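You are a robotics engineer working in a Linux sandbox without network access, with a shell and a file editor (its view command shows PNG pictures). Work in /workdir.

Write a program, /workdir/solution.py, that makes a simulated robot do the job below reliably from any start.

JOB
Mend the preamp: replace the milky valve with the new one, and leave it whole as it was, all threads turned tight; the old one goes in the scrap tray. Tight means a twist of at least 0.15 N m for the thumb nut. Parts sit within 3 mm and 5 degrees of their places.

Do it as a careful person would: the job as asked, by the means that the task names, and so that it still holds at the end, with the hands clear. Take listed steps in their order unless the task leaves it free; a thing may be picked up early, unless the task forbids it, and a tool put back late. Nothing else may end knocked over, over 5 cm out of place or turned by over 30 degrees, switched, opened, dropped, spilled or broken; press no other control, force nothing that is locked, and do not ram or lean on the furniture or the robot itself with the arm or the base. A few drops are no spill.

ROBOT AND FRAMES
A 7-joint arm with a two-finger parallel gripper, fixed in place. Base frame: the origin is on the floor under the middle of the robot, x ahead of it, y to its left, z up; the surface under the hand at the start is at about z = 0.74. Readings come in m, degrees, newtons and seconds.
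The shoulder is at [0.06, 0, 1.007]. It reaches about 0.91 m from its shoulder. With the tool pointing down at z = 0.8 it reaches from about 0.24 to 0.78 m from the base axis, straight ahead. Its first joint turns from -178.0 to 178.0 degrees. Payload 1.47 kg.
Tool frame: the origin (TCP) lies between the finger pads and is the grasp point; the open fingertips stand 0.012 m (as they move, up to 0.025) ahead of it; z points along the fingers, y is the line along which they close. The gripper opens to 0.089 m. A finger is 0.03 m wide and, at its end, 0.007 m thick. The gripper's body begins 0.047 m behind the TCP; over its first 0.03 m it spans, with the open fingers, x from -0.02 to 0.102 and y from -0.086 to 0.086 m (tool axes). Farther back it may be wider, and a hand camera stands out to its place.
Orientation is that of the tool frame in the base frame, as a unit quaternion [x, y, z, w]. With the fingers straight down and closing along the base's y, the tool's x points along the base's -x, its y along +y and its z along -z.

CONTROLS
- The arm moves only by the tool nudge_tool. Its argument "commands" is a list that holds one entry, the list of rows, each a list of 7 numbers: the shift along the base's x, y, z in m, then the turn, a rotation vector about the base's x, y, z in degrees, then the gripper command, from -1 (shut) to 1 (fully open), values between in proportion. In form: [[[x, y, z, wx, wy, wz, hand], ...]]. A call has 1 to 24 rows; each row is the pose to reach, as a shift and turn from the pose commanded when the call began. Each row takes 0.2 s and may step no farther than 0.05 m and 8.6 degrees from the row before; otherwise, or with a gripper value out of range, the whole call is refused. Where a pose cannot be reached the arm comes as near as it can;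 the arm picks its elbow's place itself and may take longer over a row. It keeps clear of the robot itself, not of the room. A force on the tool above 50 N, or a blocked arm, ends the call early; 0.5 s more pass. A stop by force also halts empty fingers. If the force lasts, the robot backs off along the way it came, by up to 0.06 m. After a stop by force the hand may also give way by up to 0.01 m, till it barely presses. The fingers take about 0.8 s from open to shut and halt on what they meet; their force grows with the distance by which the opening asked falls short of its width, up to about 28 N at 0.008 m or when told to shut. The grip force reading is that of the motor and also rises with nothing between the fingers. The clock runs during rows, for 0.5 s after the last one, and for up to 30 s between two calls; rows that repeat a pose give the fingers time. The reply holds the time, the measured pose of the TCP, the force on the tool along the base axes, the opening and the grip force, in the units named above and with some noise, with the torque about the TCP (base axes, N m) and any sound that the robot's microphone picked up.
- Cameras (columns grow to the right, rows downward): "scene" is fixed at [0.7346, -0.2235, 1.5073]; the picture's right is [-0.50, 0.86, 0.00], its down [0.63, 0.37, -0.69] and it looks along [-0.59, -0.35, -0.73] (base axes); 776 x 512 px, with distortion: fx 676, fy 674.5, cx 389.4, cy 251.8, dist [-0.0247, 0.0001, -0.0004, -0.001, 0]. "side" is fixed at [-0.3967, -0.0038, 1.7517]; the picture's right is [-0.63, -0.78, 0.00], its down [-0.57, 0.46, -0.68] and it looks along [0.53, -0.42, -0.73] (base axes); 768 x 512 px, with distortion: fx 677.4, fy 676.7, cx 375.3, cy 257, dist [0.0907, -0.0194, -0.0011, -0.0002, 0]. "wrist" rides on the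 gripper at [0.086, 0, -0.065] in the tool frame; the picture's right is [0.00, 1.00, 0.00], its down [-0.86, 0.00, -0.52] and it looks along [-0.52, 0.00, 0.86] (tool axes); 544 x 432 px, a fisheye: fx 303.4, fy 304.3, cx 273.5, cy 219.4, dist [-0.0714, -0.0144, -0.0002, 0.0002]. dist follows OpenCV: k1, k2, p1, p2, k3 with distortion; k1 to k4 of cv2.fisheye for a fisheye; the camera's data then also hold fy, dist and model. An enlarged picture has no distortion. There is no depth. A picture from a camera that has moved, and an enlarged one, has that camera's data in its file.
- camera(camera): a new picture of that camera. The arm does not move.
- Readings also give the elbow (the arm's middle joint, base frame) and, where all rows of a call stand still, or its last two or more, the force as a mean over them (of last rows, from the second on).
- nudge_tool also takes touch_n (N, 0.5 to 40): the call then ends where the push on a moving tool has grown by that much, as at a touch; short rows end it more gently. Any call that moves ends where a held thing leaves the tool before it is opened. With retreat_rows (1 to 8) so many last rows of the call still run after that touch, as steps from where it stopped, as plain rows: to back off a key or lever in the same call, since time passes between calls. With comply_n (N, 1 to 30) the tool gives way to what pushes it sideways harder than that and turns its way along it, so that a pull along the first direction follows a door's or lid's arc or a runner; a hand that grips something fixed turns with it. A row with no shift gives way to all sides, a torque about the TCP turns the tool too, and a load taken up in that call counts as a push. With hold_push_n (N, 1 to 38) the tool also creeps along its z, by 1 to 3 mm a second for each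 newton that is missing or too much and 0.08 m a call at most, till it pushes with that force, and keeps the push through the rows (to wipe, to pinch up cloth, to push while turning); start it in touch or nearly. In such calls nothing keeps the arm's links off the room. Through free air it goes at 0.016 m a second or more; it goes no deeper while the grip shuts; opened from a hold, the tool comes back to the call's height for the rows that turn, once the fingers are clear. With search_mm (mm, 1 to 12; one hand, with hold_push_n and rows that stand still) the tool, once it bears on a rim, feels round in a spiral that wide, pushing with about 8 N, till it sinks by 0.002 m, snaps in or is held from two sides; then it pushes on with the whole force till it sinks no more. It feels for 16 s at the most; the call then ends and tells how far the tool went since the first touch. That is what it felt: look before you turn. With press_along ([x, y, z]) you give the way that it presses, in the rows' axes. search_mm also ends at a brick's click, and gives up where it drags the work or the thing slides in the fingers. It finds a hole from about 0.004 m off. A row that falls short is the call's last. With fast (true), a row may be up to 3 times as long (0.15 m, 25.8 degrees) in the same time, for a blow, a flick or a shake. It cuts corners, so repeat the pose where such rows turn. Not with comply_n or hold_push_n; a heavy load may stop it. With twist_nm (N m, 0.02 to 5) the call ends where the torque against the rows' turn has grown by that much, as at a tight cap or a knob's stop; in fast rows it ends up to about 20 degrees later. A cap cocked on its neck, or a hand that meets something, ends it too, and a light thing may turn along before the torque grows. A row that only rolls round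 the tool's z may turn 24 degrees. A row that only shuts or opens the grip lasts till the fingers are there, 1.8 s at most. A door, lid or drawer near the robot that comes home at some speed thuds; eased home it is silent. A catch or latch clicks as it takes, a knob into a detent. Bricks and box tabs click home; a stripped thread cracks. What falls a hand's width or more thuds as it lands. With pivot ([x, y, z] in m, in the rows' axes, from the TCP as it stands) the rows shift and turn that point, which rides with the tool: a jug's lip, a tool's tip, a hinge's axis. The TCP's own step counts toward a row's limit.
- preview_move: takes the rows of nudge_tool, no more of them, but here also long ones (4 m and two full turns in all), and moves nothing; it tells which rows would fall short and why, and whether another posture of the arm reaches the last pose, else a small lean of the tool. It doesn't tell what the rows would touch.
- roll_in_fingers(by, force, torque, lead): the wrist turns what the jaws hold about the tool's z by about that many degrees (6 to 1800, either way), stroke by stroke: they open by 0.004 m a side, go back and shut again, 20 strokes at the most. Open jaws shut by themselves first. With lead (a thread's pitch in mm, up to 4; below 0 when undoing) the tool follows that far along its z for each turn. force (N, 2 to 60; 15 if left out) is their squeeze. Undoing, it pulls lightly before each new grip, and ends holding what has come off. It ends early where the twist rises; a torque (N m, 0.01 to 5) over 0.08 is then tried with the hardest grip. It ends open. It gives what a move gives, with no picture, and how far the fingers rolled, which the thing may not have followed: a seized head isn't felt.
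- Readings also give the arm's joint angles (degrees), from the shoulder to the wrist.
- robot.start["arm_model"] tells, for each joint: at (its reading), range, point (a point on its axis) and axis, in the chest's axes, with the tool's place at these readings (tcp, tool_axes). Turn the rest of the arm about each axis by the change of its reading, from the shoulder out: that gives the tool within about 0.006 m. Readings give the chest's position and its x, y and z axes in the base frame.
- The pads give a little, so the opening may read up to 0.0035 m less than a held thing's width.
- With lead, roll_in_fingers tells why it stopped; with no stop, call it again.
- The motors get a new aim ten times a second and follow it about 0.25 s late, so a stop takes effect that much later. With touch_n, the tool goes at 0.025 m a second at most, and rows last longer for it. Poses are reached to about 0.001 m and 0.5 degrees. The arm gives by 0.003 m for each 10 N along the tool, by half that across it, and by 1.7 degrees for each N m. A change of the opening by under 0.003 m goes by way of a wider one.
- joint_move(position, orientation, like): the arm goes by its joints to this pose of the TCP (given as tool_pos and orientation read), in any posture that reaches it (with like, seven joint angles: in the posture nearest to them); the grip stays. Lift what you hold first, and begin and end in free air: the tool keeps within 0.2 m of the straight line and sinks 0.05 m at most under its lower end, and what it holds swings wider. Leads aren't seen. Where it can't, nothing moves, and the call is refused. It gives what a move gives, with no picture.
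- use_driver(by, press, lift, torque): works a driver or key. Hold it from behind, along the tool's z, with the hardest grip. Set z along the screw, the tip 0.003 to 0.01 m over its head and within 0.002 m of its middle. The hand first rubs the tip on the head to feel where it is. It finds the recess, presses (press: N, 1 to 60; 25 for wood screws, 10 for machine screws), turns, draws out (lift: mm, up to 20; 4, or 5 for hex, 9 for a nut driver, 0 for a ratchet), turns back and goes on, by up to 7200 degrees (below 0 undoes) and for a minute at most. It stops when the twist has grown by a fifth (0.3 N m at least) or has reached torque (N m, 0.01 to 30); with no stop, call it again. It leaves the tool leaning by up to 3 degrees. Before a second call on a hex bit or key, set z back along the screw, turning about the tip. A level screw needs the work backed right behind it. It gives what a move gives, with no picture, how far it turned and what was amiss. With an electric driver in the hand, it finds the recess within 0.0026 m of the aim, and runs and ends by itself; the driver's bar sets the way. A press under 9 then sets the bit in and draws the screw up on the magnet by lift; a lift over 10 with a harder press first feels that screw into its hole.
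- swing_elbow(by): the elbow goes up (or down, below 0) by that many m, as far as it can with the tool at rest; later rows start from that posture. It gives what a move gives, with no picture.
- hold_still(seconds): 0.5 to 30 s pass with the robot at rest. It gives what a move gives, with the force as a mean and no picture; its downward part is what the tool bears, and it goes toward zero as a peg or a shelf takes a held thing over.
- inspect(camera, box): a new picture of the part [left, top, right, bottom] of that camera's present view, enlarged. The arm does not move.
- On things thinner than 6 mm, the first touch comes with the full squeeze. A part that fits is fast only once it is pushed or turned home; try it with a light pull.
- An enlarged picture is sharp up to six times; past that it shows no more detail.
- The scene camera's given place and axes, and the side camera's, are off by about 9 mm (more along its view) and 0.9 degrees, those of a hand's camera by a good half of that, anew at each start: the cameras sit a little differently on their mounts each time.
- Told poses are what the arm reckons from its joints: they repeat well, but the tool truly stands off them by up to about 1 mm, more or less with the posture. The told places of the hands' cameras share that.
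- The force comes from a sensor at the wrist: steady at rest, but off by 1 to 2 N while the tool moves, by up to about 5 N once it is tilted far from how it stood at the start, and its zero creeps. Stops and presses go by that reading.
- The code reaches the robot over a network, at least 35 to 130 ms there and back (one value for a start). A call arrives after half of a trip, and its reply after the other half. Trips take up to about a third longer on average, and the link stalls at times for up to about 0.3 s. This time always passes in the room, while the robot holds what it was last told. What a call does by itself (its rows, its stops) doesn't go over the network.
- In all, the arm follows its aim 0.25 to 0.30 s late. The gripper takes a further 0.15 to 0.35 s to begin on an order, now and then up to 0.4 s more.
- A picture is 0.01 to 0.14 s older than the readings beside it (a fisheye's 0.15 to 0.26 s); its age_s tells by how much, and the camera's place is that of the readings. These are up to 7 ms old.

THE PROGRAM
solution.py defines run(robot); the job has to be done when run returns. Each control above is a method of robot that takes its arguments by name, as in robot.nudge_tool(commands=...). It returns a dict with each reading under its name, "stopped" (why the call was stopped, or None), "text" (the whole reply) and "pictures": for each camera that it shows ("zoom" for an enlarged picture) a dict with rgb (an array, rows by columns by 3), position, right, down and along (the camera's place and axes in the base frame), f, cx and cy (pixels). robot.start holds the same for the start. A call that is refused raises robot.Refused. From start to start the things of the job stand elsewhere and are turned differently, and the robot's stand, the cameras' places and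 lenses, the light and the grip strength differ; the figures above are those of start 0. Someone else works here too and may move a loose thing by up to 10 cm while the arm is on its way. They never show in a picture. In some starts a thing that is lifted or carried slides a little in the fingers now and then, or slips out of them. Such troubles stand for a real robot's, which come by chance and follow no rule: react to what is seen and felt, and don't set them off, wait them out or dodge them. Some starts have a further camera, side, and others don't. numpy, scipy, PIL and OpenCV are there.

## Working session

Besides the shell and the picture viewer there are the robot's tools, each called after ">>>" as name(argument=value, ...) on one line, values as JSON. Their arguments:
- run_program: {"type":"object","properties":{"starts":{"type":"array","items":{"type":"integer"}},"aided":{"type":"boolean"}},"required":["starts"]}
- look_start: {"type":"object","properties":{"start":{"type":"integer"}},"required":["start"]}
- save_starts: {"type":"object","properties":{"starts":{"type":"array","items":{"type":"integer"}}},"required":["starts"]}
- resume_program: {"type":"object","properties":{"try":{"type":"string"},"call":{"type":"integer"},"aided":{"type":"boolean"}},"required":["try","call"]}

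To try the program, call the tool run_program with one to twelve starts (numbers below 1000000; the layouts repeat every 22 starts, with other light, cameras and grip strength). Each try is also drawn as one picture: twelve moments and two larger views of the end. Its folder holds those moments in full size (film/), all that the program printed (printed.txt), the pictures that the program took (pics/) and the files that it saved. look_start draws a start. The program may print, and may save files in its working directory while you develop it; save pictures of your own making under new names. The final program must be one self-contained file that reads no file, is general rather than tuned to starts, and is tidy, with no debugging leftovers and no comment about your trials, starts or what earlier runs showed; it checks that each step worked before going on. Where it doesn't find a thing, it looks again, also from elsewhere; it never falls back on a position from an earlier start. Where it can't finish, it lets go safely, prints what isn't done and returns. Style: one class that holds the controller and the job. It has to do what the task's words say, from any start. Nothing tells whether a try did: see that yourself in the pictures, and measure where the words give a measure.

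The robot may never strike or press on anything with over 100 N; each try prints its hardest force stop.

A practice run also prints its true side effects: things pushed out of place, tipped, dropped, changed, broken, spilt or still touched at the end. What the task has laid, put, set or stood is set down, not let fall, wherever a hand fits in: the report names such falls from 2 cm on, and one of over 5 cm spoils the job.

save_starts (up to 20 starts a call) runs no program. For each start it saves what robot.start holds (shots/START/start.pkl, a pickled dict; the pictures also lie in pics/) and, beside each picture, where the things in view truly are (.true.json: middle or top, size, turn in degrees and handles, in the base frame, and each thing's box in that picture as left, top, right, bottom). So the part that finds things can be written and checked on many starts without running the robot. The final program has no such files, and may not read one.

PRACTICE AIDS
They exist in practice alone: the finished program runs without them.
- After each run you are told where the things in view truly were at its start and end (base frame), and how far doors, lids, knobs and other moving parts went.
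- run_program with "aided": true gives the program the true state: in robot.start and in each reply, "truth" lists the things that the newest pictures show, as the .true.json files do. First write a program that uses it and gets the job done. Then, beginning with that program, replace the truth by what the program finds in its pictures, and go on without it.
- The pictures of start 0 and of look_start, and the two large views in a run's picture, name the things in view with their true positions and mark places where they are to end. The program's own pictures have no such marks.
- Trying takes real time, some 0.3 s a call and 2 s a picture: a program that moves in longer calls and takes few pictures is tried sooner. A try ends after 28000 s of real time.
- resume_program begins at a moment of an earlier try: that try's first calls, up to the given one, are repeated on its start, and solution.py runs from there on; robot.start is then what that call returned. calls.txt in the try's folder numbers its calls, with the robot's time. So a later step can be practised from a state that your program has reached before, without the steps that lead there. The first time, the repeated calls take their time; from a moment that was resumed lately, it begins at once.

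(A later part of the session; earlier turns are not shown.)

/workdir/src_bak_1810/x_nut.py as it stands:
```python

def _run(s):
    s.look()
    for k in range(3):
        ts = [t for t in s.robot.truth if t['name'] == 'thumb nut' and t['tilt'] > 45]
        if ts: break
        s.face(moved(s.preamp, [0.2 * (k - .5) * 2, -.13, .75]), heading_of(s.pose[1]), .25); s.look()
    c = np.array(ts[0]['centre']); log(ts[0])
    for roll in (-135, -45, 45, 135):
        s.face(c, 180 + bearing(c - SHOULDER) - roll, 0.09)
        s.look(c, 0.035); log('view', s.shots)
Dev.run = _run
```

```bash
cd /workdir && cat src/z_dev.py src/y_drop.py; cat w/lg.sh w/sum.sh w/res.py w/st.py; ls runs
```

```text
# ---------------------------------------------------------------- development only
import pickle, time, traceback, functools
np.set_printoptions(suppress=True, linewidth=250, precision=4)
LOG = open('log.txt', 'w', buffering=1)
TRUE_NAME = {'old valve': 'milky valve', 'good valve': 'valve', 'guard': 'valve guard', 'tray': 'scrap tray', 'left nut': 'thumb nut', 'right nut': 'thumb nut'}
CENTRE = {'guard': -0.0245, 'left nut': -0.008, 'right nut': -0.008, 'tray': 0.014}
DEV = None
def log(*a): print(f"{DEV.readings.get('clock', 0):6.1f}", '  ' * DEV.depth, *a, file=LOG)
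def mm(v): return '(' + ','.join(f'{x * 1e3:.1f}' for x in v) + ')'

class Spy:
    def __init__(s, robot): s.r = robot; s.start = robot.start; s.Refused = robot.Refused; s.truth = robot.start.get('truth', []); s.n = 0
    def __getattr__(s, name):
        def call(**kw):
            o = getattr(s.r, name)(**kw); s.n += 1
            if 'truth' in o: s.truth = o['truth']
            extra = [l for l in o['text'].split('\n') if l and not l.startswith(('clock', 'tool_pos', 'orient', 'ft_f', 'mean f', 'moment', 'opening', 'grip_f', 'joint', 'elbow', 'chest'))]
            if name not in ('camera', 'inspect') and (extra or o['stopped']): log('!', s.n, {k: v for k, v in kw.items() if k.endswith(('_n', '_nm', '_mm'))}, 'z', o['tool_pos'][2], 'F', o['ft_force'], ' | '.join(extra)[:260])
            return o
        return call

class Dev(Mender):
    depth = 0; shots = 0
    def err(s, name, pose):
        if pose is None: return 'None'
        c = moved(pose, CENTRE.get(name, 0.0425) * UP); loc = moved(invert(s.preamp), c)
        ts = [t for t in s.robot.truth if t['name'] == TRUE_NAME.get(name, name) and 'centre' in t]
        o = f'at {mm(loc)} lean {lean(pose[1]):.1f}'
        if ts:
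            t = min(ts, key=lambda t: np.linalg.norm(c - t['centre']))
            o += f" err {mm(c - t['centre'])} tilt {t['tilt']} yaw {wrap(bearing(pose[1][:, 0]) + 90 * ('valve' in name) - t['yaw']):.0f}"
        return o
    def look(s, *a, **k):
        v = Mender.look(s, *a, **k); s.shots += 1; v['n'] = s.shots
        if SAVE: pickle.dump(({k: x for k, x in v.items() if k in ('rgb', 'position', 'axes', 'f', 'fy', 'cx', 'cy', 'dist', 'model', 'bench')} | {'hidden': np.isnan(v['wood'])}, {k: x for k, x in s.readings.items() if k != 'pictures'}, s.robot.truth, s.preamp), open(f'v{s.shots:03d}.pkl', 'wb'))
        return v
    def make_chart(s, views):
        Mender.make_chart(s, views)
        for n, p in s.loose.items(): log('chart', n, s.err(n, p))
        log('preamp', s.err('guard', s.seat('guard')), 'mount', mm(s.mount[0]))
        im = cv2.applyColorMap(np.clip((s.chart[1] - BENCH) / 0.29 * 255, 0, 255).astype(np.uint8), cv2.COLORMAP_TURBO); im[(s.chart[1] == BENCH) & ~s.chart[2]] = 128
        cv2.imwrite(f'map{s.shots:03d}.png', im[::-1])
    def fit_preamp(s, views, *a, **k):
        p, q = Mender.fit_preamp(s, views, *a, **k); log(f"fit_preamp v{views[-1]['n']} q{q:.2f} stray {apart('guard', p, s.preamp) * 1e3:.1f}"); return p, q
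    def locate(s, name, *a, **k):
        p = Mender.locate(s, name, *a, **k); log('located', name, s.err(name, p)); return p
    def check_hand(s):
        before = s.in_hand; v = Mender.check_hand(s)
        log('in hand', s.held, 'change', mm(s.in_hand[0] - before[0]), s.err(s.held, compose(s.pose, s.in_hand))); return v
    def lower(s, target, force):
        g = Mender.lower(s, target, force); log(f'lower gap {g * 1e3:.1f} push {s.push:.1f}'); return g
    def choose_grasp(s, name, pose, *a):
        g = Mender.choose_grasp(s, name, pose, *a)
        log(f'grasp {name} h {wrap(heading_of(g[1]) - bearing(s.preamp[1][:, 0])):.0f} lean {lean(g[1] @ FINGERS_DOWN):.0f} room {s.room_for_hand([g], name)[0] * 1e3:.0f} arm', np.round(arm_posture(*g), 2)); return g
    def choose_way_into(s, *a):
        p = Mender.choose_way_into(s, *a); g = s.swing(p)
        log(f'way lean {lean(p[0][1]):.0f} dome {wrap(bearing(p[0][1][:, 2]) - bearing(s.preamp[1][:, 0])):.0f} h {wrap(heading_of(g[0][1]) - bearing(s.preamp[1][:, 0])):.0f} tilt {tilt_of(g[0]):.0f} room', s.room_for_hand(g[::11], s.held, 'tray'), np.round(arm_posture(*g[0]), 2)); return p
    def let_go(s, *a):
        log('let go at', s.pose[0], 'F', s.readings['ft_force'], 'grip', s.readings['grip_force'], s.readings['opening']); Mender.let_go(s, *a)
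    def free_place(s, *a):
        p = Mender.free_place(s, *a); g = s.tool_for(p)
        log(f'place {s.held} {mm(moved(invert(s.preamp), p[0]))} h {wrap(heading_of(g[1]) - bearing(s.preamp[1][:, 0])):.0f} room {s.room_for_hand([g], s.held)[0] * 1e3:.0f} arm', np.round(arm_posture(*g), 2)); return p
    def twist(s, angle, *a, **k):
        r = Mender.twist(s, angle, *a, **k); s.moments.append(s.readings['moment'][2])
        if a: log(f"twist {angle:.0f} z {s.pose[0][2]:.4f} F {s.readings['ft_force']} push {s.push} M {s.readings['moment'][2]} j {s.readings['joint angles'][2]} {s.roll}")
        return r
    def draw_up(s, steps, limit):
        z = s.pose[0][2]; r = Mender.draw_up(s, steps, limit); log('draw_up', r, f'{(s.pose[0][2] - z) * 1e3:.1f}', s.pushes[-len(steps) - (not r):]); return r
    pushes = []
    def wind_back(s, name, roll, h):
        f = s.felt[name]; r = Mender.wind_back(s, name, roll, h)
        log(f"wind {roll:.0f} F", s.readings['ft_force'], 'off', mm((s.pose[0] - s.seat(name)[0] - f)[:2]), 'felt', mm(s.felt[name][:2]), 'open', s.readings['opening']); return r
    def nudge(s, rows, **k):
        r = Mender.nudge(s, rows, **k); s.pushes.append(s.push); return r
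    def tighten(s, name, h):
        s.moments = []; t = Mender.tighten(s, name, h); log(f'tighten {t:.3f} grip', s.readings['grip_force'], s.moments); return t
    moments = []
    def attempt(s, step, *a, **k):
        @functools.wraps(step)
        def go(*a):
            log('==', step.__name__, *a, 'call', s.robot.n)
            pickle.dump({k: v for k, v in s.__dict__.items() if k not in ('robot', 'fields')}, open(f'state{s.robot.n}.pkl', 'wb'))
            try: step(*a)
            except Exception as e: log('SETBACK', repr(e), [f.name for f in traceback.extract_tb(e.__traceback__)][1:], 'call', s.robot.n, 'view', s.shots); raise
        if step == s.move: return Mender.attempt(s, step, *a, **k)
        return Mender.attempt(s, go, *a, **k) if s.readings['clock'] < LIMIT or step == s.stand_clear else False
_fit_part, _with_stripe = fit_part, with_stripe
def fit_part(views, name, pose, *a):
    p, q = _fit_part(views, name, pose, *a); log(f"fit {name} v{views[-1]['n']} q{q:.2f} moved {mm(p[0] - pose[0])}")
    if SAVE: pickle.dump((name, [v['n'] for v in views], pose, a, p, q), open(f"f{views[-1]['n']:03d}_{name.replace(' ', '')}.pkl", 'wb'))
    return p, q
def with_stripe(views, pose):
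    p = _with_stripe(views, pose); log(f"stripe v{views[-1]['n']}", p and f'turn {wrap(bearing(p[1][:, 0]) - bearing(pose[1][:, 0])):.0f} ' + DEV.err('new valve', p)); return p

_stripe_angle, _stripe_error = stripe_angle, stripe_error
def stripe_angle(view, pose):
    a = _stripe_angle(view, pose); log(f"stripe_angle v{view['n']}", a is not None and f'{a:.1f} ' + DEV.err('new valve', turned(pose, a))); return a
def stripe_error(view, pose):
    a = _stripe_error(view, pose); log(f"stripe_error v{view['n']}", a, DEV.err('new valve', pose)); return a
SAVE, LIMIT = True, 1400
MOST_SETBACKS = 4
def run(robot):
    global DEV
    t = time.time()
    if STATE:
        import base64, zlib
        DEV = Dev.__new__(Dev); DEV.__dict__.update(pickle.loads(zlib.decompress(base64.b64decode(STATE[1])))); DEV.robot = Spy(robot); DEV.fields = {};  DEV.robot.n = STATE[0]
    else: DEV = Dev(Spy(robot))
    try:
        if STATE and RECOVER_FIRST: DEV.attempt(DEV.recover)
        DEV.run()
    except Exception as e: log(traceback.format_exc()); print('CRASH', repr(e), traceback.extract_tb(e.__traceback__)[-1].name)
    print('clock', DEV.readings['clock'], 'real', round(time.time() - t), 'looks', DEV.shots)
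STATE = None

# ---- injected drops (development only)
DROP_P = {'left nut': .5, 'right nut': .5, 'guard': .6, 'old valve': .7, 'new valve': .7}
def _travel(s, goal):
    if not hasattr(s, 'rng'): s.rng = np.random.default_rng(int(abs(s.robot.start['tool_pos'][0] * 1e4 + s.robot.start['pictures']['wrist']['rgb'].sum())) + DROP_SEED); s.tried = set()
    key = s.held, 'new valve' in s.done
    s.drop_in = None
    if s.held and key not in s.tried:
        s.tried.add(key)
        if s.rng.random() < DROP_P[s.held]: s.drop_in = int(s.rng.integers(1, 15))
    try: Mender.travel(s, goal)
    finally:
        if s.drop_in is not None: s.tried.discard(key)
        s.drop_in = None
_nudge = Dev.nudge
def _drop_nudge(s, rows, **k):
    if s.held and getattr(s, 'drop_in', None) is not None:
        if s.drop_in < len(rows):
            n, s.drop_in = s.drop_in, None; name = s.held
            at = moved(invert(s.preamp), compose((s.pose[0] + rows[n][0], s.pose[1]), s.in_hand)[0])
            rows = (rows + 3 * rows[-1:])[:n + 3]; hand = 2 * (width_of(name) + 0.016) / FULL_OPENING - 1
            s.robot.nudge_tool(commands=[[[float(v) for v in (*a, *b, -1 if i < n else hand)] for i, (a, b) in enumerate(rows)]])
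            s.robot.hold_still(seconds=2); s.readings = s.robot.camera(camera='scene'); s.dropped = name, at
            s.shift(0); raise RuntimeError('caught again')
        s.drop_in -= len(rows)
    return _nudge(s, rows, **k)
_chart = Dev.make_chart
def _drop_chart(s, views):
    if getattr(s, 'dropped', None):
        name, at = s.dropped; s.dropped = None
        tn = TRUE_NAME.get(name, name); keep = s.robot.truth; found = {}
        for t in s.all_truth:
            if t['name'] == tn and 'centre' in t: found[tuple(np.round(t['centre'], 2))] = f"{mm(moved(invert(s.preamp), t['centre']))} tilt {t['tilt']}"
        log('DROP', name, 'from', mm(at), '->', *found.values())
    _chart(s, views)
_look = Dev.look
def _drop_look(s, *a, **k):
    v = _look(s, *a, **k); s.truths = (getattr(s, 'truths', []) + [s.robot.truth])[-9:]; s.all_truth = sum(s.truths, []); return v
Dev.travel, Dev.nudge, Dev.make_chart, Dev.look = _travel, _drop_nudge, _drop_chart, _drop_look
DROP_SEED = 0
LIMIT, MOST_SETBACKS = 2000, 10
#!/bin/bash
# condensed log: lg.sh 027_start52 [width]
python - "$@" <<'PY'
import sys,re
L=open(f'/workdir/runs/{sys.argv[1]}/log.txt').read().split('\n'); w=int(sys.argv[2]) if len(sys.argv)>2 else 170
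qs=[]
for l in L:
    m=re.search(r' fit (\w+ ?\w*) v(\d+) q([\d.]+)',l)
    if m: qs.append((m.group(3),m.group(2))); continue
    if ' twist ' in l or ' wind ' in l or 'fit_preamp' in l and float(re.search(r' q([\d.]+)',l).group(1))>.6 or 'chart tray' in l or 'draw_up False' in l: continue
    l=re.sub(r'stopped in row (\d+): ',r'r\1 ',l).replace('; the commanded pose is now the measured one','').replace("RuntimeError",'')
    l=re.sub(r' +',' ',l)
    if qs: l+=f' [v{qs[0][1]} q{qs[0][0]}'+(f' best{max(qs)[0]}/{len(qs)}' if len(qs)>1 else '')+']'; qs=[]
    print(l[:w])
PY
#!/bin/bash
# summary of a batch: sum.sh 018
for d in $(ls -d /workdir/runs/$1_start* | sort -V); do echo "## $(basename $d) $(tail -2 $d/printed.txt | tr '\n' ' ' | cut -c1-150)"; grep -E 'DROP|SETBACK|tighten |search_mm|Traceback|crack|thud|left the|shatter' $d/log.txt | sed -e "s/RuntimeError//; s/'require'//" | cut -c1-${2:-210}; done
import sys,base64,zlib,pickle,re,os
d=f'/workdir/runs/{sys.argv[1]}'; n=int(sys.argv[2]); st=pickle.load(open(f'{d}/state{n}.pkl','rb'))
if 'clutter' not in st and st['chart']:
    first=int(re.search(r'== take_off_nut left nut call (\d+)',open(d+'/log.txt').read()).group(1))
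    st['clutter']=pickle.load(open(f'{d}/state{first}.pkl','rb'))['chart'][:2]; st['mistakes']=[]
st.setdefault('felt',{n:__import__('numpy').zeros(3) for n in ('left nut','right nut')})
st.setdefault('traces',{k:v for k,v in st['loose'].items() if v})
for k in ('truths','all_truth'): st.pop(k,None)
b=base64.b64encode(zlib.compress(pickle.dumps(st))).decode()
open('/workdir/solution.py','a').write(f'\nSTATE = ({n}, "{b}")\nRECOVER_FIRST = {len(sys.argv)>3}\n')
import sys,pickle,numpy as np
exec(open('/workdir/src/a_head.py').read()+open('/workdir/src/a2_map.py').read()+open('/workdir/src/b_class.py').read())
np.set_printoptions(suppress=True,linewidth=200,precision=4)
def state(run,n):
    m=Mender.__new__(Mender); m.__dict__.update(pickle.load(open(f'/workdir/runs/{run}/state{n}.pkl','rb'))); m.fields={}; return m
def draw(m,name,poses,out='/tmp/a.png',box=None,sc=6,pts=None):
    frame,heights,bare=m.chart; h=heights.copy()
    for n,p in m.parts().items():
        if n==name: continue
        q=moved(p,part_points(n,.0025)); np.maximum.at(h,cells(frame,q),q[:,2])
    im=cv2.applyColorMap(np.clip((h-BENCH)/.2*255,0,255).astype(np.uint8),cv2.COLORMAP_TURBO); im[(h==BENCH)&~bare]=90
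    im=cv2.resize(im,None,fx=sc,fy=sc,interpolation=cv2.INTER_NEAREST)
    def P(q): l=(moved(invert(frame),q)[:,:2]-MAP_LOW)/CELL*sc+sc/2; return l.astype(int)
    if m.loose.get(name):
        for u in P(moved(m.loose[name],part_points(name,.004))): cv2.circle(im,tuple(map(int,u)),1,(255,255,255),-1)
    pts=hand_points(width_of(name)+.02) if pts is None else pts
    for g in poses:
        q=moved(g,pts); r=m.room([(np.zeros(3),np.eye(3))]*1,q[:1],name)
        rr=np.array([m.room([g],x[None],name)[0] for x in pts])
        for u,k,z in zip(P(q),rr,q[:,2]):
            if z<.8 or k<.004: cv2.circle(im,tuple(map(int,u)),2,(0,0,255) if k<.004 else (0,255,0),-1)
    if box: a=((np.array(box).reshape(2,2)-MAP_LOW)/CELL*sc).astype(int); im=im[a[0,1]:a[1,1],a[0,0]:a[1,0]]
    cv2.imwrite(out,im[::-1])
from pm import mont
def view(run,n,bench=None):
    v,r,t,p=pickle.load(open(f'/workdir/runs/{run}/v{n:03d}.pkl','rb'))
    maps,b=colour_maps(v['rgb'],v['bench']); gains=np.exp([b[0],0,b[1]]).astype(np.float32)
    maps['balanced']=cv2.GaussianBlur(v['rgb'].astype(np.float32),(0,0),0.7)/gains
    for k,im in maps.items(): im[v['hidden']]=np.nan; v[k]=im
    v.update(readings=r,truth=t,preamp=p,n=n); return v
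def tr(v,name): return [x for x in v['truth'] if x['name']==name and 'centre' in x]
003_start0
004_start0
005_start0
006_start0
007_start0
008_start0
009_start0
009_start1
009_start10
009_start11
009_start2
009_start3
009_start4
009_start5
009_start6
009_start7
009_start8
009_start9
010_start12
010_start13
010_start14
010_start15
010_start16
010_start17
010_start18
010_start19
010_start20
010_start21
011_start0
011_start11
011_start14
011_start16
011_start19
011_start21
012_start0
012_start1
013_start0
013_start1
014_start0
014_start1
015_start0
016_start0
017_start0
018_start1
018_start10
018_start11
018_start17
018_start18
018_start2
018_start21
018_start4
018_start6
018_start9
019_start18
020_start11
020_start12
020_start13
020_start17
020_start2
020_start3
020_start5
020_start6
020_start7
020_start8
021_start8
022_start14
022_start15
022_start16
022_start19
022_start20
022_start22
022_start23
022_start26
022_start31
022_start32
022_start40
022_start43
023_start44
023_start45
023_start46
023_start47
023_start48
023_start49
023_start50
023_start51
023_start52
023_start53
023_start54
023_start55
024_start52
025_start54
026_start52
027_start52
028_start54
029_start56
029_start57
029_start58
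029_start59
029_start60
029_start61
029_start62
029_start63
030_start56
031_start57
031_start64
031_start65
031_start66
031_start67
031_start68
031_start69
031_start70
```

```bash
cd /workdir && w/sum.sh 031 200
```

```text
## 031_start57 Not done: put the milky valve in the scrap tray; fit the new valve; refit the guard; refit and tighten the left nut; refit and tighten the right nut. 
 273.4  SETBACK ('the right nut slipped out of the fingers') ['take_off_nut', 'park', 'bring_down', '_travel', 'travel', 'move', 'follow', '_drop_nudge', 'shift', '_drop_nudge', 'nudge', 'nudge'] call
 308.4  DROP right nut from (68.2,0.4,931.0) -> (-80.9,-138.5,748.0) tilt 0 (68.1,0.5,897.0) tilt 0
 419.0  SETBACK ('the guard slipped out of the fingers') ['take_off_guard', 'park', 'bring_down', '_travel', 'travel', 'follow', '_drop_nudge', 'shift', '_drop_nudge', 'nudge', 'nudge'] call 223 view 
 453.1  DROP guard from (-131.1,-67.0,964.0) -> (-125.9,-69.5,778.0) tilt 150
 482.4  SETBACK ('the tray is not where it was thought to be') ['scrap_old_valve', 'see_tray', 'locate', 'locate'] call 258 view 40
 555.5  SETBACK ('the old valve slipped out of the fingers') ['scrap_old_valve', 'lay_in_tray', '_travel', 'travel', 'follow', '_drop_nudge', 'shift', '_drop_nudge', 'nudge', 'nudge'] call 300 view 51
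 591.3  DROP old valve from (-34.4,-68.8,795.7) -> (-59.9,-68.5,774.0) tilt 44
 609.8  SETBACK ('the old valve is not where it was thought to be') ['scrap_old_valve', 'examine', 'locate', 'locate'] call 333 view 63
 667.3  SETBACK ('the old valve is not where it was thought to be') ['scrap_old_valve', 'pick_up', 'locate', 'locate'] call 368 view 76
 718.2  SETBACK ('the old valve is not where it was thought to be') ['scrap_old_valve', 'examine', 'locate', 'locate'] call 398 view 88
 772.8  SETBACK ('the old valve is not where it was thought to be') ['scrap_old_valve', 'examine', 'locate', 'locate'] call 431 view 100
 824.0  SETBACK ('the old valve is not where it was thought to be') ['scrap_old_valve', 'examine', 'locate', 'locate'] call 461 view 112
 877.2  SETBACK ('there is no room to grip the old valve') ['scrap_old_valve', 'pick_up', 'choose_grasp', 'choose_grasp', ] call 493 view 124
## 031_start64 Not done: refit and tighten the right nut. clock 1489.1 real 1635 looks 183 
 303.2  SETBACK ('the guard slipped out of the fingers') ['take_off_guard', 'park', 'bring_down', '_travel', 'travel', 'follow', '_drop_nudge', 'shift', '_drop_nudge', 'nudge', 'nudge'] call 161 view 
 338.8  DROP guard from (-120.0,-240.0,824.0) -> (-113.4,-224.3,764.0) tilt 0
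 395.2  SETBACK ('the old valve slipped out of the fingers') ['scrap_old_valve', 'lay_in_tray', '_travel', 'travel', 'follow', '_drop_nudge', 'shift', '_drop_nudge', 'nudge', 'nudge'] call 213 view 31
 433.5  DROP old valve from (10.9,-89.6,775.4) -> (-60.5,-96.3,756.0) tilt 92
 519.4  ! 292 {} z 1.006 F [0.6, -0.3, -0.8] stopped in row 6: the held thing left the tool; the commanded pose is now the measured one
 521.9  SETBACK ('the new valve slipped out of the fingers') ['fit_new_valve', 'fetch_new_valve', '_travel', 'travel', 'move', 'follow', '_drop_nudge', 'nudge', 'nudge'] call 292 view 54
 727.8  SETBACK ('the guard slipped out of the fingers') ['refit_guard', '_travel', 'travel', 'follow', '_drop_nudge', 'shift', '_drop_nudge', 'nudge', 'nudge'] call 420 view 85
 762.8  DROP guard from (-89.9,-137.0,844.1) -> (-83.5,-148.3,764.0) tilt 0
 820.9  ! 479 {} z 0.9236 F [0.4, -0.2, -0.9] heard: thud
 828.5  SETBACK ('the left nut slipped out of the fingers') ['refit_nut', 'start_nut', '_travel', 'travel', 'follow', '_drop_nudge', 'shift', '_drop_nudge', 'nudge', 'nudge'] call 482 view 102
 864.2  DROP left nut from (26.7,-77.6,851.0) -> (-82.5,-147.3,750.0) tilt 36 (24.5,-76.2,748.0) tilt 180
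 936.6  SETBACK ('the left nut slipped out of the fingers') ['refit_nut', 'start_nut', 'park', 'bring_down', '_travel', 'travel', 'follow', '_drop_nudge', 'nudge', 'nudge'] call 532 view 116
1004.2  ! 570 {} z 0.807 F [0.4, 0.0, -0.4] stopped in row 9: the held thing left the tool; the commanded pose is now the measured one
1006.6  SETBACK ('the left nut slipped out of the fingers') ['refit_nut', 'start_nut', 'park', 'bring_down', '_travel', 'travel', 'follow', '_drop_nudge', 'nudge', 'nudge'] call 570 view 128
1105.2  ! 626 {} z 0.7933 F [0.5, 0.7, -0.2] stopped in row 8: the held thing left the tool; the commanded pose is now the measured one
1107.9  SETBACK ('the left nut slipped out of the fingers') ['refit_nut', 'start_nut', 'park', 'bring_down', '_travel', 'travel', 'follow', '_drop_nudge', 'nudge', 'nudge'] call 626 view 143
1183.5  SETBACK ('the left nut does not keep still') ['refit_nut', 'start_nut', 'pick_up'] call 667 view 157
1444.3  tighten 0.275 grip 27.7 [0.0, 0.08, 0.02, 0.15, 0.18, 0.27]
1483.6  SETBACK ('the right nut slipped out of the fingers') ['refit_nut', 'start_nut', 'park', 'bring_down', '_travel', 'travel', 'follow', '_drop_nudge', 'shift', '_drop_nudge', 'nudge', 'nudge'] ca
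## 031_start65 Not done: refit the guard; refit and tighten the left nut; refit and tighten the right nut. clock 948.1 real 1116 looks 144 
 266.6  ! 139 {} z 0.8819 F [0.2, 0.7, -0.4] heard: thud
 272.7  SETBACK ('the right nut slipped out of the fingers') ['take_off_nut', 'park', 'bring_down', '_travel', 'travel', 'follow', '_drop_nudge', 'shift', '_drop_nudge', 'nudge', 'nudge'] call 142 vie
 308.0  DROP right nut from (129.9,-47.1,911.0) -> (-180.1,-160.7,748.0) tilt 0 (145.7,-57.7,748.0) tilt 0
 392.8  SETBACK ('the old valve slipped out of the fingers') ['scrap_old_valve', 'lay_in_tray', '_travel', 'travel', 'follow', '_drop_nudge', 'shift', '_drop_nudge', 'nudge', 'nudge'] call 212 view 31
 444.7  DROP old valve from (-56.9,-55.5,845.2) -> (-66.5,-94.9,756.0) tilt 92
 459.8  SETBACK ('there is no room to grip the old valve') ['scrap_old_valve', 'pick_up', 'choose_grasp', 'choose_grasp', ] call 253 view 47
 641.3  ! 371 {} z 0.9688 F [0.4, 0.5, -0.4] heard: thud
 650.4  SETBACK ('the guard slipped out of the fingers') ['refit_guard', '_travel', 'travel', 'follow', '_drop_nudge', 'shift', '_drop_nudge', 'nudge', 'nudge'] call 374 view 78
 684.4  DROP guard from (68.6,-28.4,964.1) -> (27.8,-222.6,766.0) tilt 90
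 696.1  SETBACK ('the guard is not where it was thought to be') ['refit_guard', 'pick_up', 'locate', 'locate'] call 403 view 89
 744.7  SETBACK ('the guard is not where it was thought to be') ['refit_guard', 'pick_up', 'locate', 'locate'] call 432 view 100
 795.2  SETBACK ('the guard is not where it was thought to be') ['refit_guard', 'pick_up', 'locate', 'locate'] call 461 view 111
 843.5  SETBACK ('the guard is not where it was thought to be') ['refit_guard', 'pick_up', 'locate', 'locate'] call 490 view 122
 899.2  SETBACK ('the guard is not where it was thought to be') ['refit_guard', 'pick_up', 'locate', 'locate'] call 520 view 133
 943.9  SETBACK ('the guard is not where it was thought to be') ['refit_guard', 'pick_up', 'locate', 'locate'] call 548 view 144
## 031_start66 Not done: refit and tighten the right nut. clock 1204.5 real 1417 looks 156 
 152.1  ! 82 {} z 0.8223 F [0.0, 0.2, -0.1] heard: thud
 158.5  SETBACK ('the left nut slipped out of the fingers') ['take_off_nut', 'park', 'bring_down', '_travel', 'travel', 'follow', '_drop_nudge', 'shift', '_drop_nudge', 'nudge', 'nudge'] call 85 view 
 194.5  DROP left nut from (-103.2,-69.7,881.0) -> (-86.7,-78.9,752.0) tilt 90 (67.3,0.3,892.0) tilt 0
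 292.7  ! 157 {} z 0.8973 F [-0.5, 0.0, 0.4] heard: thud
 298.6  SETBACK ('the right nut slipped out of the fingers') ['take_off_nut', 'park', 'bring_down', '_travel', 'travel', 'follow', '_drop_nudge', 'shift', '_drop_nudge', 'nudge', 'nudge'] call 160 vie
 333.8  DROP right nut from (13.5,-49.0,931.0) -> (-86.7,-78.9,752.0) tilt 90 (-128.6,-110.9,748.0) tilt 0
 490.4  SETBACK ('the new valve slipped out of the fingers') ['fit_new_valve', 'fetch_new_valve', '_travel', 'travel', 'follow', '_drop_nudge', 'shift', '_drop_nudge', 'nudge', 'nudge'] call 272 view 
 526.5  DROP new valve from (107.8,-151.3,775.0) -> (46.4,-122.8,756.0) tilt 92
 585.7  SETBACK ('the new valve is not where it was thought to be') ['fit_new_valve', 'fetch_new_valve', 'examine', 'locate', 'locate'] call 327 view 66
 747.1  SETBACK ('the guard is not where it was thought to be') ['refit_guard', 'pick_up', 'locate', 'locate'] call 422 view 92
 948.8  tighten 0.325 grip 28.5 [0.0, 0.06, 0.09, 0.09, 0.05, 0.14, 0.15, 0.21, 0.11, 0.01, 0.19, 0.2, 0.07, 0.01, 0.33]
 971.8  SETBACK ('there is no room to grip the right nut') ['refit_nut', 'start_nut', 'pick_up', 'choose_grasp', 'choose_grasp', ] call 551 view 112
1028.1  SETBACK ('there is no room to grip the right nut') ['refit_nut', 'start_nut', 'pick_up', 'choose_grasp', 'choose_grasp', ] call 580 view 123
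1088.2  SETBACK ('there is no room to grip the right nut') ['refit_nut', 'start_nut', 'pick_up', 'choose_grasp', 'choose_grasp', ] call 611 view 134
1143.8  SETBACK ('there is no room to grip the right nut') ['refit_nut', 'start_nut', 'pick_up', 'choose_grasp', 'choose_grasp', ] call 640 view 145
1199.2  SETBACK ('there is no room to grip the right nut') ['refit_nut', 'start_nut', 'pick_up', 'choose_grasp', 'choose_grasp', ] call 669 view 156
## 031_start67 Not done: refit the guard; refit and tighten the left nut; refit and tighten the right nut. clock 943.2 real 1078 looks 143 
 284.5  ! 158 {} z 0.9132 F [0.4, -0.1, 1.0] heard: thud
 290.2  SETBACK ('the guard slipped out of the fingers') ['take_off_guard', 'park', 'bring_down', '_travel', 'travel', 'follow', '_drop_nudge', 'shift', '_drop_nudge', 'nudge', 'nudge'] call 161 view 
 322.8  DROP guard from (-49.2,-51.5,964.1) -> (-74.8,-339.2,766.0) tilt 90
 462.5  SETBACK ('the new valve slipped out of the fingers') ['fit_new_valve', 'fetch_new_valve', 'park', 'bring_down', '_travel', 'travel', 'follow', '_drop_nudge', 'shift', '_drop_nudge', 'nudge', '
 498.6  DROP new valve from (257.1,-251.4,790.7) -> (296.3,-244.9,756.0) tilt 92
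 626.8  SETBACK ('the guard is not where it was thought to be') ['refit_guard', 'pick_up', 'locate', 'locate'] call 370 view 71
 665.0  SETBACK ('there is no room to grip the guard') ['refit_guard', 'pick_up', 'choose_grasp', 'choose_grasp', ] call 395 view 81
 715.0  SETBACK ('the guard is not where it was thought to be') ['refit_guard', 'pick_up', 'locate', 'locate'] call 425 view 92
 758.0  SETBACK ('there is no room to grip the guard') ['refit_guard', 'pick_up', 'choose_grasp', 'choose_grasp', ] call 451 view 102
 807.3  SETBACK ('the guard is not where it was thought to be') ['refit_guard', 'pick_up', 'locate', 'locate'] call 480 view 113
 852.5  SETBACK ('there is no room to grip the guard') ['refit_guard', 'pick_up', 'choose_grasp', 'choose_grasp', ] call 506 view 123
 896.6  SETBACK ('there is no room to grip the guard') ['refit_guard', 'pick_up', 'choose_grasp', 'choose_grasp', ] call 532 view 133
 940.0  SETBACK ('there is no room to grip the guard') ['refit_guard', 'pick_up', 'choose_grasp', 'choose_grasp', ] call 558 view 143
## 031_start68 Not done: refit the guard; refit and tighten the left nut; refit and tighten the right nut. clock 886.1 real 1041 looks 129 
 258.2  SETBACK ('the right nut slipped out of the fingers') ['take_off_nut', 'park', 'bring_down', '_travel', 'travel', 'follow', '_drop_nudge', 'nudge', 'nudge'] call 141 view 16
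 318.8  SETBACK ('the guard slipped out of the fingers') ['take_off_guard', 'park', 'bring_down', '_travel', 'travel', 'follow', '_drop_nudge', 'shift', '_drop_nudge', 'nudge', 'nudge'] call 179 view 
 356.2  DROP guard from (-34.5,-13.8,964.0) -> (-99.3,-7.5,843.0) tilt 79
 399.6  SETBACK ('there is no room for the hand at the tray') ['scrap_old_valve', 'lay_in_tray', 'choose_way_into', 'choose_way_into', ] call 226 view 39
 406.0  ! 231 {} z 0.8826 F [-0.1, 0.1, 0.1] heard: thud
 412.4  SETBACK ('the old valve slipped out of the fingers') ['recover', 'stand_clear', 'park', 'bring_down', '_travel', 'travel', 'follow', '_drop_nudge', 'shift', '_drop_nudge', 'nudge', 'nudge'] ca
 449.6  DROP old valve from (-17.6,-103.3,891.8) -> (-6.7,-63.3,775.0) tilt 42
 466.6  SETBACK ('the old valve is not where it was thought to be') ['scrap_old_valve', 'examine', 'locate', 'locate'] call 267 view 51
 534.8  SETBACK ('the old valve does not keep still') ['scrap_old_valve', 'pick_up'] call 313 view 67
 628.3  SETBACK ('the arm fell short') ['scrap_old_valve', 'lay_in_tray', 'let_go', 'let_go', 'move', 'follow', ] call 371 view 83
 709.0  SETBACK ('caught again') ['fit_new_valve', 'fetch_new_valve', '_travel', 'travel', 'follow', '_drop_nudge'] call 422 view 100
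 713.3  ! 426 {} z 0.8917 F [-0.4, 0.7, -0.4] stopped in row 5: the held thing left the tool; the commanded pose is now the measured one
 714.7  SETBACK ('the new valve slipped out of the fingers') ['recover', 'stand_clear', 'move', 'follow', '_drop_nudge', 'nudge', 'nudge'] call 426 view 100
 748.0  DROP new valve from (64.5,-182.4,775.1) -> (29.4,-218.2,756.0) tilt 92
 882.9  SETBACK ('there is no room to grip the guard') ['refit_guard', 'pick_up', 'choose_grasp', 'choose_grasp', ] call 537 view 129
## 031_start69 Not done: refit and tighten the right nut. clock 1132.4 real 1405 looks 156 
 282.8  ! 160 {} z 0.8443 F [0.2, 0.3, 0.7] heard: thud
 289.5  SETBACK ('the guard slipped out of the fingers') ['take_off_guard', 'park', 'bring_down', '_travel', 'travel', 'follow', '_drop_nudge', 'shift', '_drop_nudge', 'nudge', 'nudge'] call 163 view 
 322.4  DROP guard from (-80.5,-112.6,880.7) -> (-86.6,-109.6,764.0) tilt 0
 371.6  SETBACK ('the old valve slipped out of the fingers') ['scrap_old_valve', 'lay_in_tray', '_travel', 'travel', 'follow', '_drop_nudge', 'shift', '_drop_nudge', 'nudge', 'nudge'] call 212 view 31
 406.6  DROP old valve from (-107.9,7.0,905.4) -> (-300.9,-14.3,758.0) tilt 87
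 562.5  SETBACK ('the guard is not where it was thought to be') ['refit_guard', 'pick_up', 'locate', 'locate'] call 338 view 65
 632.8  SETBACK ('there is no room to grip the left nut') ['refit_nut', 'start_nut', 'pick_up', 'choose_grasp', 'choose_grasp', ] call 386 view 80
 692.1  ! 423 {} z 0.8723 F [0.1, 0.1, 0.0] heard: thud
 699.2  SETBACK ('the left nut slipped out of the fingers') ['refit_nut', 'start_nut', '_travel', 'travel', 'follow', '_drop_nudge', 'shift', '_drop_nudge', 'nudge', 'nudge'] call 426 view 92
 734.0  DROP left nut from (-107.5,-80.9,861.0) -> (-107.8,-78.5,748.0) tilt 0 (259.2,-100.2,748.0) tilt 0
 845.0  tighten 0.240 grip 28.1 [-0.02, 0.11, 0.16, 0.18, 0.22]
 866.5  ! 524 {} z 0.8401 F [-0.4, 0.0, -0.4] heard: thud
 874.1  SETBACK ('the right nut slipped out of the fingers') ['refit_nut', 'start_nut', '_travel', 'travel', 'follow', '_drop_nudge', 'shift', '_drop_nudge', 'nudge', 'nudge'] call 527 view 108
 909.5  DROP right nut from (209.2,-61.4,905.0) -> (-68.3,-0.7,892.0) tilt 0 (235.1,-47.9,748.0) tilt 180
 937.8  SETBACK ('the fingers met something on their way down') ['refit_nut', 'start_nut', 'pick_up', 'reach_down'] call 563 view 120
1001.7  SETBACK ('the fingers met something on their way down') ['refit_nut', 'start_nut', 'pick_up', 'reach_down'] call 598 view 132
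1064.4  SETBACK ('the fingers met something on their way down') ['refit_nut', 'start_nut', 'pick_up', 'reach_down'] call 633 view 144
1127.5  SETBACK ('the fingers met something on their way down') ['refit_nut', 'start_nut', 'pick_up', 'reach_down'] call 668 view 156
## 031_start70 Not done: refit and tighten the left nut; refit and tighten the right nut. clock 1009.3 real 1199 looks 152 
 270.2  SETBACK ('the right nut slipped out of the fingers') ['take_off_nut', 'park', 'bring_down', '_travel', 'travel', 'follow', '_drop_nudge', 'shift', '_drop_nudge', 'nudge', 'nudge'] call 145 vie
 305.3  DROP right nut from (159.9,-119.9,791.0) -> (20.4,-159.3,748.0) tilt 0 (165.4,-122.4,750.0) tilt 38
 333.9  SETBACK ('the guard slipped out of the fingers') ['take_off_guard', 'park', 'bring_down', '_travel', 'travel', 'follow', '_drop_nudge', 'shift', '_drop_nudge', 'nudge', 'nudge'] call 183 view 
 369.3  DROP guard from (190.1,-63.2,824.1) -> (190.4,-66.4,764.0) tilt 0
 420.7  SETBACK ('the old valve slipped out of the fingers') ['scrap_old_valve', 'lay_in_tray', '_travel', 'travel', 'follow', '_drop_nudge', 'shift', '_drop_nudge', 'nudge', 'nudge'] call 233 view 39
 456.8  DROP old valve from (9.1,-69.9,795.4) -> (-194.7,-322.2,756.0) tilt 92
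 588.6  ! 344 {} z 0.9678 F [0.0, 0.0, 0.0] heard: thud
 594.6  SETBACK ('the guard slipped out of the fingers') ['refit_guard', '_travel', 'travel', 'follow', '_drop_nudge', 'shift', '_drop_nudge', 'nudge', 'nudge'] call 347 view 70
 627.5  DROP guard from (143.0,-40.8,914.1) -> (148.4,-32.4,764.0) tilt 0
 642.8  SETBACK ('the guard is not where it was thought to be') ['refit_guard', 'pick_up', 'locate', 'locate'] call 380 view 82
 752.9  SETBACK ('the left nut is not where it was thought to be') ['refit_nut', 'start_nut', 'pick_up', 'locate', 'locate'] call 445 view 101
 817.1  SETBACK ('the left nut is not where it was thought to be') ['refit_nut', 'start_nut', 'pick_up', 'locate', 'locate'] call 481 view 114
 873.9  SETBACK ('the left nut is not where it was thought to be') ['refit_nut', 'start_nut', 'pick_up', 'locate', 'locate'] call 513 view 126
 941.0  SETBACK ('the left nut is not where it was thought to be') ['refit_nut', 'start_nut', 'pick_up', 'locate', 'locate'] call 549 view 139
1004.5  SETBACK ('the left nut is not where it was thought to be') ['refit_nut', 'start_nut', 'pick_up', 'locate', 'locate'] call 585 view 152
```

```bash
cd /workdir && cat w/ed.py w/pm.py; cat src/x_nut.py; cat shots/0/*.true.json 2>/dev/null | head -c 3000; ls shots | head -3; ls shots/0
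```

```text
import re
class F:
    def __init__(s,p): s.p='/workdir/src/'+p; s.s=open(s.p).read()
    def rep(s,a,b,n=1):
        assert s.s.count(a)>=1, ('missing',a); assert n==0 or s.s.count(a)==n, ('count',s.s.count(a),a); s.s=s.s.replace(a,b)
    def fn(s,name,text):
        """replace def name (method or function)"""
        m=re.search(r'^( *)def '+name+r'\(',s.s,re.M); assert m,name
        ind=len(m.group(1)); rest=s.s[m.end():]
        e=re.search(r'\n\n+(?= {0,%d}\S)'%ind,rest)
        end=m.end()+(e.start() if e else len(rest.rstrip('\n')))
        if text.strip(): s.s=s.s[:m.start()]+text.strip('\n')+s.s[end:]
        else: s.s=s.s[:m.start()]+s.s[end:].lstrip('\n')
    def save(s): open(s.p,'w').write(s.s)
import sys,pickle,numpy as np
from PIL import Image, ImageDraw
def mont(out, ims, names, cols=3, w=None):
    ims=[Image.fromarray(i) for i in ims]
    if w: ims=[i.resize((w,int(i.height*w/i.width)),Image.LANCZOS) for i in ims]
    W=max(i.width for i in ims);H=max(i.height for i in ims)
    m=Image.new('RGB',(W*min(cols,len(ims)),H*((len(ims)+cols-1)//cols)))
    for k,i in enumerate(ims):
        m.paste(i,((k%cols)*W,(k//cols)*H)); ImageDraw.Draw(m).text(((k%cols)*W+3,(k//cols)*H+3),names[k],fill=(255,255,0))
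    m.save(out); print(m.size)
if __name__=='__main__':
    fs=sys.argv[4:]
    mont(sys.argv[1],[pickle.load(open(f,'rb'))[0]['rgb'] for f in fs],['/'.join(f.split('/')[-2:]) for f in fs],int(sys.argv[2]),int(sys.argv[3]) or None)

def _run(s):
    for n in NUTS: s.attempt(s.take_off_nut, n)
    s.attempt(s.stand_clear)
Dev.run = _run
0
1
10
pics
start.pkl
```

```bash
cd /workdir && python w/pm.py /tmp/a.png 3 0 runs/031_start65/v089.pkl runs/031_start65/v100.pkl runs/031_start65/v111.pkl runs/031_start57/v040.pkl runs/031_start68/v039.pkl runs/031_start67/v071.pkl
```

```text
(1632, 864)
```

View /tmp/a.png

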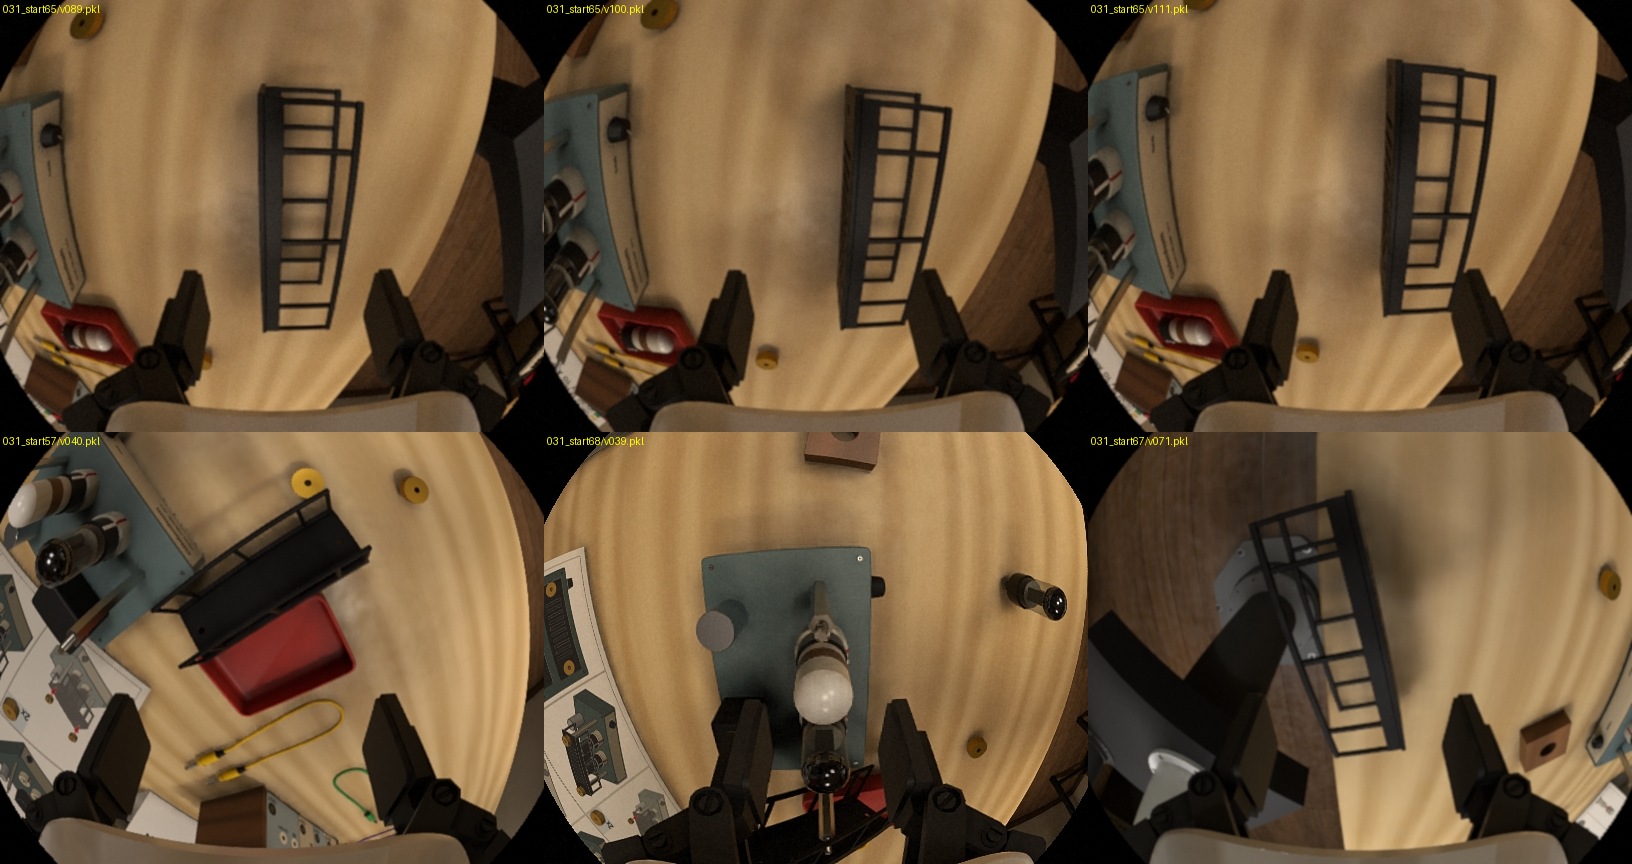

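```bash
cd /workdir && w/lg.sh 031_start66 200 | sed -n '/948.8/,$p' | head -30; echo; w/lg.sh 031_start69 200 | sed -n '/909.5/,$p' | head -24; python w/pm.py /tmp/a.png 3 0 runs/031_start66/v112.pkl runs/031_start66/v123.pkl runs/031_start69/v120.pkl
```

```text
 948.8 tighten 0.325 grip 28.5 [0.0, 0.06, 0.09, 0.09, 0.05, 0.14, 0.15, 0.21, 0.11, 0.01, 0.19, 0.2, 0.07, 0.01, 0.33]
 951.7 == refit_nut right nut call 542
 954.9 grasp right nut h 80 lean 20 room 25 arm [ 0.35 51.18 15.42 -94.28]
 971.8 located right nut at (-85.9,-79.5,752.0) lean 90.0 err (-0.7,0.6,-0.0) tilt 90 yaw -89 [v112 q0.48 best1.00/15]
 971.8 SETBACK ('there is no room to grip the right nut') ['refit_nut', 'start_nut', 'pick_up', 'choose_grasp', 'choose_grasp', 'require'] call 551 view 112
 971.8 == recover call 551
1007.6 chart right nut at (-84.0,-80.0,748.0) lean 0.0 err (-2.7,1.1,-4.0) tilt 90 yaw -35
1007.6 chart old valve at (-188.0,40.0,756.5) lean 91.5 err (-0.8,-2.0,-2.5) tilt 92 yaw 179
1007.6 preamp at (0.0,0.0,859.5) lean 0.0 err (-0.7,0.2,0.5) tilt 0 yaw -0 mount (-0.8,1.3,-4.5)
1007.6 == refit_nut right nut call 573
1015.7 grasp right nut h 80 lean 20 room 25 arm [ 0.35 51.18 15.42 -94.28]
1028.1 located right nut at (-86.3,-79.8,751.9) lean 90.0 err (-0.4,0.9,-0.1) tilt 90 yaw -89 [v123 q0.35 best1.00/15]
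1028.1 SETBACK ('there is no room to grip the right nut') ['refit_nut', 'start_nut', 'pick_up', 'choose_grasp', 'choose_grasp', 'require'] call 580 view 123
1028.1 == recover call 580
1064.1 chart right nut at (-84.0,-84.0,748.0) lean 0.0 err (-2.6,5.1,-4.0) tilt 90 yaw -35
1064.1 chart old valve at (-188.0,40.0,756.5) lean 91.5 err (-0.8,-2.0,-2.5) tilt 92 yaw 179
1064.1 preamp at (0.0,0.0,859.5) lean 0.0 err (-0.7,0.2,0.5) tilt 0 yaw -0 mount (-0.8,1.3,-4.5)
1064.1 == refit_nut right nut call 602
1075.8 grasp right nut h 70 lean 20 room 27 arm [ 0.36 48.13 20.45 -85.99]
1088.2 located right nut at (-85.7,-79.5,751.9) lean 90.0 err (-0.9,0.6,-0.1) tilt 90 yaw -89 [v134 q0.52 best1.00/15]
1088.2 SETBACK ('there is no room to grip the right nut') ['refit_nut', 'start_nut', 'pick_up', 'choose_grasp', 'choose_grasp', 'require'] call 611 view 134
1088.2 == recover call 611
1123.6 chart right nut at (-84.0,-80.0,748.0) lean 0.0 err (-2.7,1.1,-4.0) tilt 90 yaw -35
1123.6 chart old valve at (-188.0,40.0,756.5) lean 91.5 err (-0.8,-2.0,-2.5) tilt 92 yaw 179
1123.6 preamp at (0.0,0.0,859.5) lean 0.0 err (-0.7,0.2,0.5) tilt 0 yaw -0 mount (-0.8,1.3,-4.5)
1123.6 == refit_nut right nut call 633
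1131.2 grasp right nut h 80 lean 20 room 25 arm [ 0.35 51.18 15.42 -94.28]
1143.8 located right nut at (-86.3,-79.9,751.9) lean 90.0 err (-0.4,1.0,-0.1) tilt 90 yaw -89 [v145 q0.45 best1.00/15]
1143.8 SETBACK ('there is no room to grip the right nut') ['refit_nut', 'start_nut', 'pick_up', 'choose_grasp', 'choose_grasp', 'require'] call 640 view 145
1143.8 == recover call 640

 909.5 DROP right nut from (209.2,-61.4,905.0) -> (-68.3,-0.7,892.0) tilt 0 (235.1,-47.9,748.0) tilt 180
 909.5 chart old valve at (-200.0,32.0,756.5) lean 91.5 err (3.3,0.9,-2.5) tilt 92 yaw 170
 909.5 chart right nut at (232.0,-48.0,748.0) lean 0.0 err (2.1,2.3,-0.0) tilt 180 yaw -153
 909.5 preamp at (0.0,0.0,859.5) lean 0.0 err (0.2,0.2,0.5) tilt 0 yaw -1 mount (6.3,3.2,9.8)
 909.5 == refit_nut right nut call 550
 917.0 grasp right nut h 165 lean 0 room 26 arm [ 0.45 0. 36.35 96.21]
 921.6 located right nut at (234.3,-47.9,748.0) lean 180.0 err (0.5,0.6,0.0) tilt 180 yaw 162 [v119 q0.49 best1.00/15]
 921.6 grasp right nut h -25 lean 60 room 14 arm [ 0.47 68.81 67.39 -147.3 ]
 934.9 located right nut at (235.3,-48.1,748.1) lean 180.0 err (-0.3,-0.0,0.1) tilt 180 yaw 162 [v120 q1.00]
 934.9 ! 562 {'touch_n': 5} z 0.7903 F [0.2, 1.7, 1.2] r2 the force on the tool changed by as much as was asked; the commanded pose now lies on the row's line, as far along as the tool got
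 936.8 ! 563 {'touch_n': 5} z 0.7898 F [-0.1, 1.5, 0.8] r1 the force on the tool changed by as much as was asked; the commanded pose now lies on the row's line, as far along as the tool got
 937.8 SETBACK ('the fingers met something on their way down') ['refit_nut', 'start_nut', 'pick_up', 'reach_down'] call 563 view 120
 937.8 == recover call 563
 973.8 chart old valve at (-196.0,32.0,756.5) lean 91.5 err (0.5,-1.9,-2.5) tilt 92 yaw 170
 973.8 chart right nut at (232.0,-48.0,748.0) lean 0.0 err (2.1,2.3,-0.0) tilt 180 yaw -153
 973.8 preamp at (0.0,0.0,859.5) lean 0.0 err (0.2,0.2,0.5) tilt 0 yaw -1 mount (6.3,3.2,9.8)
 973.8 == refit_nut right nut call 585
 981.2 grasp right nut h 165 lean 0 room 29 arm [ 0.45 0. 36.35 96.21]
 985.7 located right nut at (234.4,-47.9,748.0) lean 180.0 err (0.4,0.5,-0.0) tilt 180 yaw 162 [v131 q0.50 best1.00/15]
 985.7 grasp right nut h -25 lean 60 room 11 arm [ 0.47 68.8 67.4 -147.3 ]
 998.8 located right nut at (234.7,-47.5,748.0) lean 180.0 err (0.6,-0.0,0.0) tilt 180 yaw 162 [v132 q1.00]
 998.8 ! 597 {'touch_n': 5} z 0.7911 F [0.0, 1.4, 1.1] r2 the force on the tool changed by as much as was asked; the commanded pose now lies on the row's line, as far along as the tool got
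1000.7 ! 598 {'touch_n': 5} z 0.7903 F [0.3, 1.7, 1.0] r1 the force on the tool changed by as much as was asked; the commanded pose now lies on the row's line, as far along as the tool got
1001.7 SETBACK ('the fingers met something on their way down') ['refit_nut', 'start_nut', 'pick_up', 'reach_down'] call 598 view 132
(1632, 432)
```

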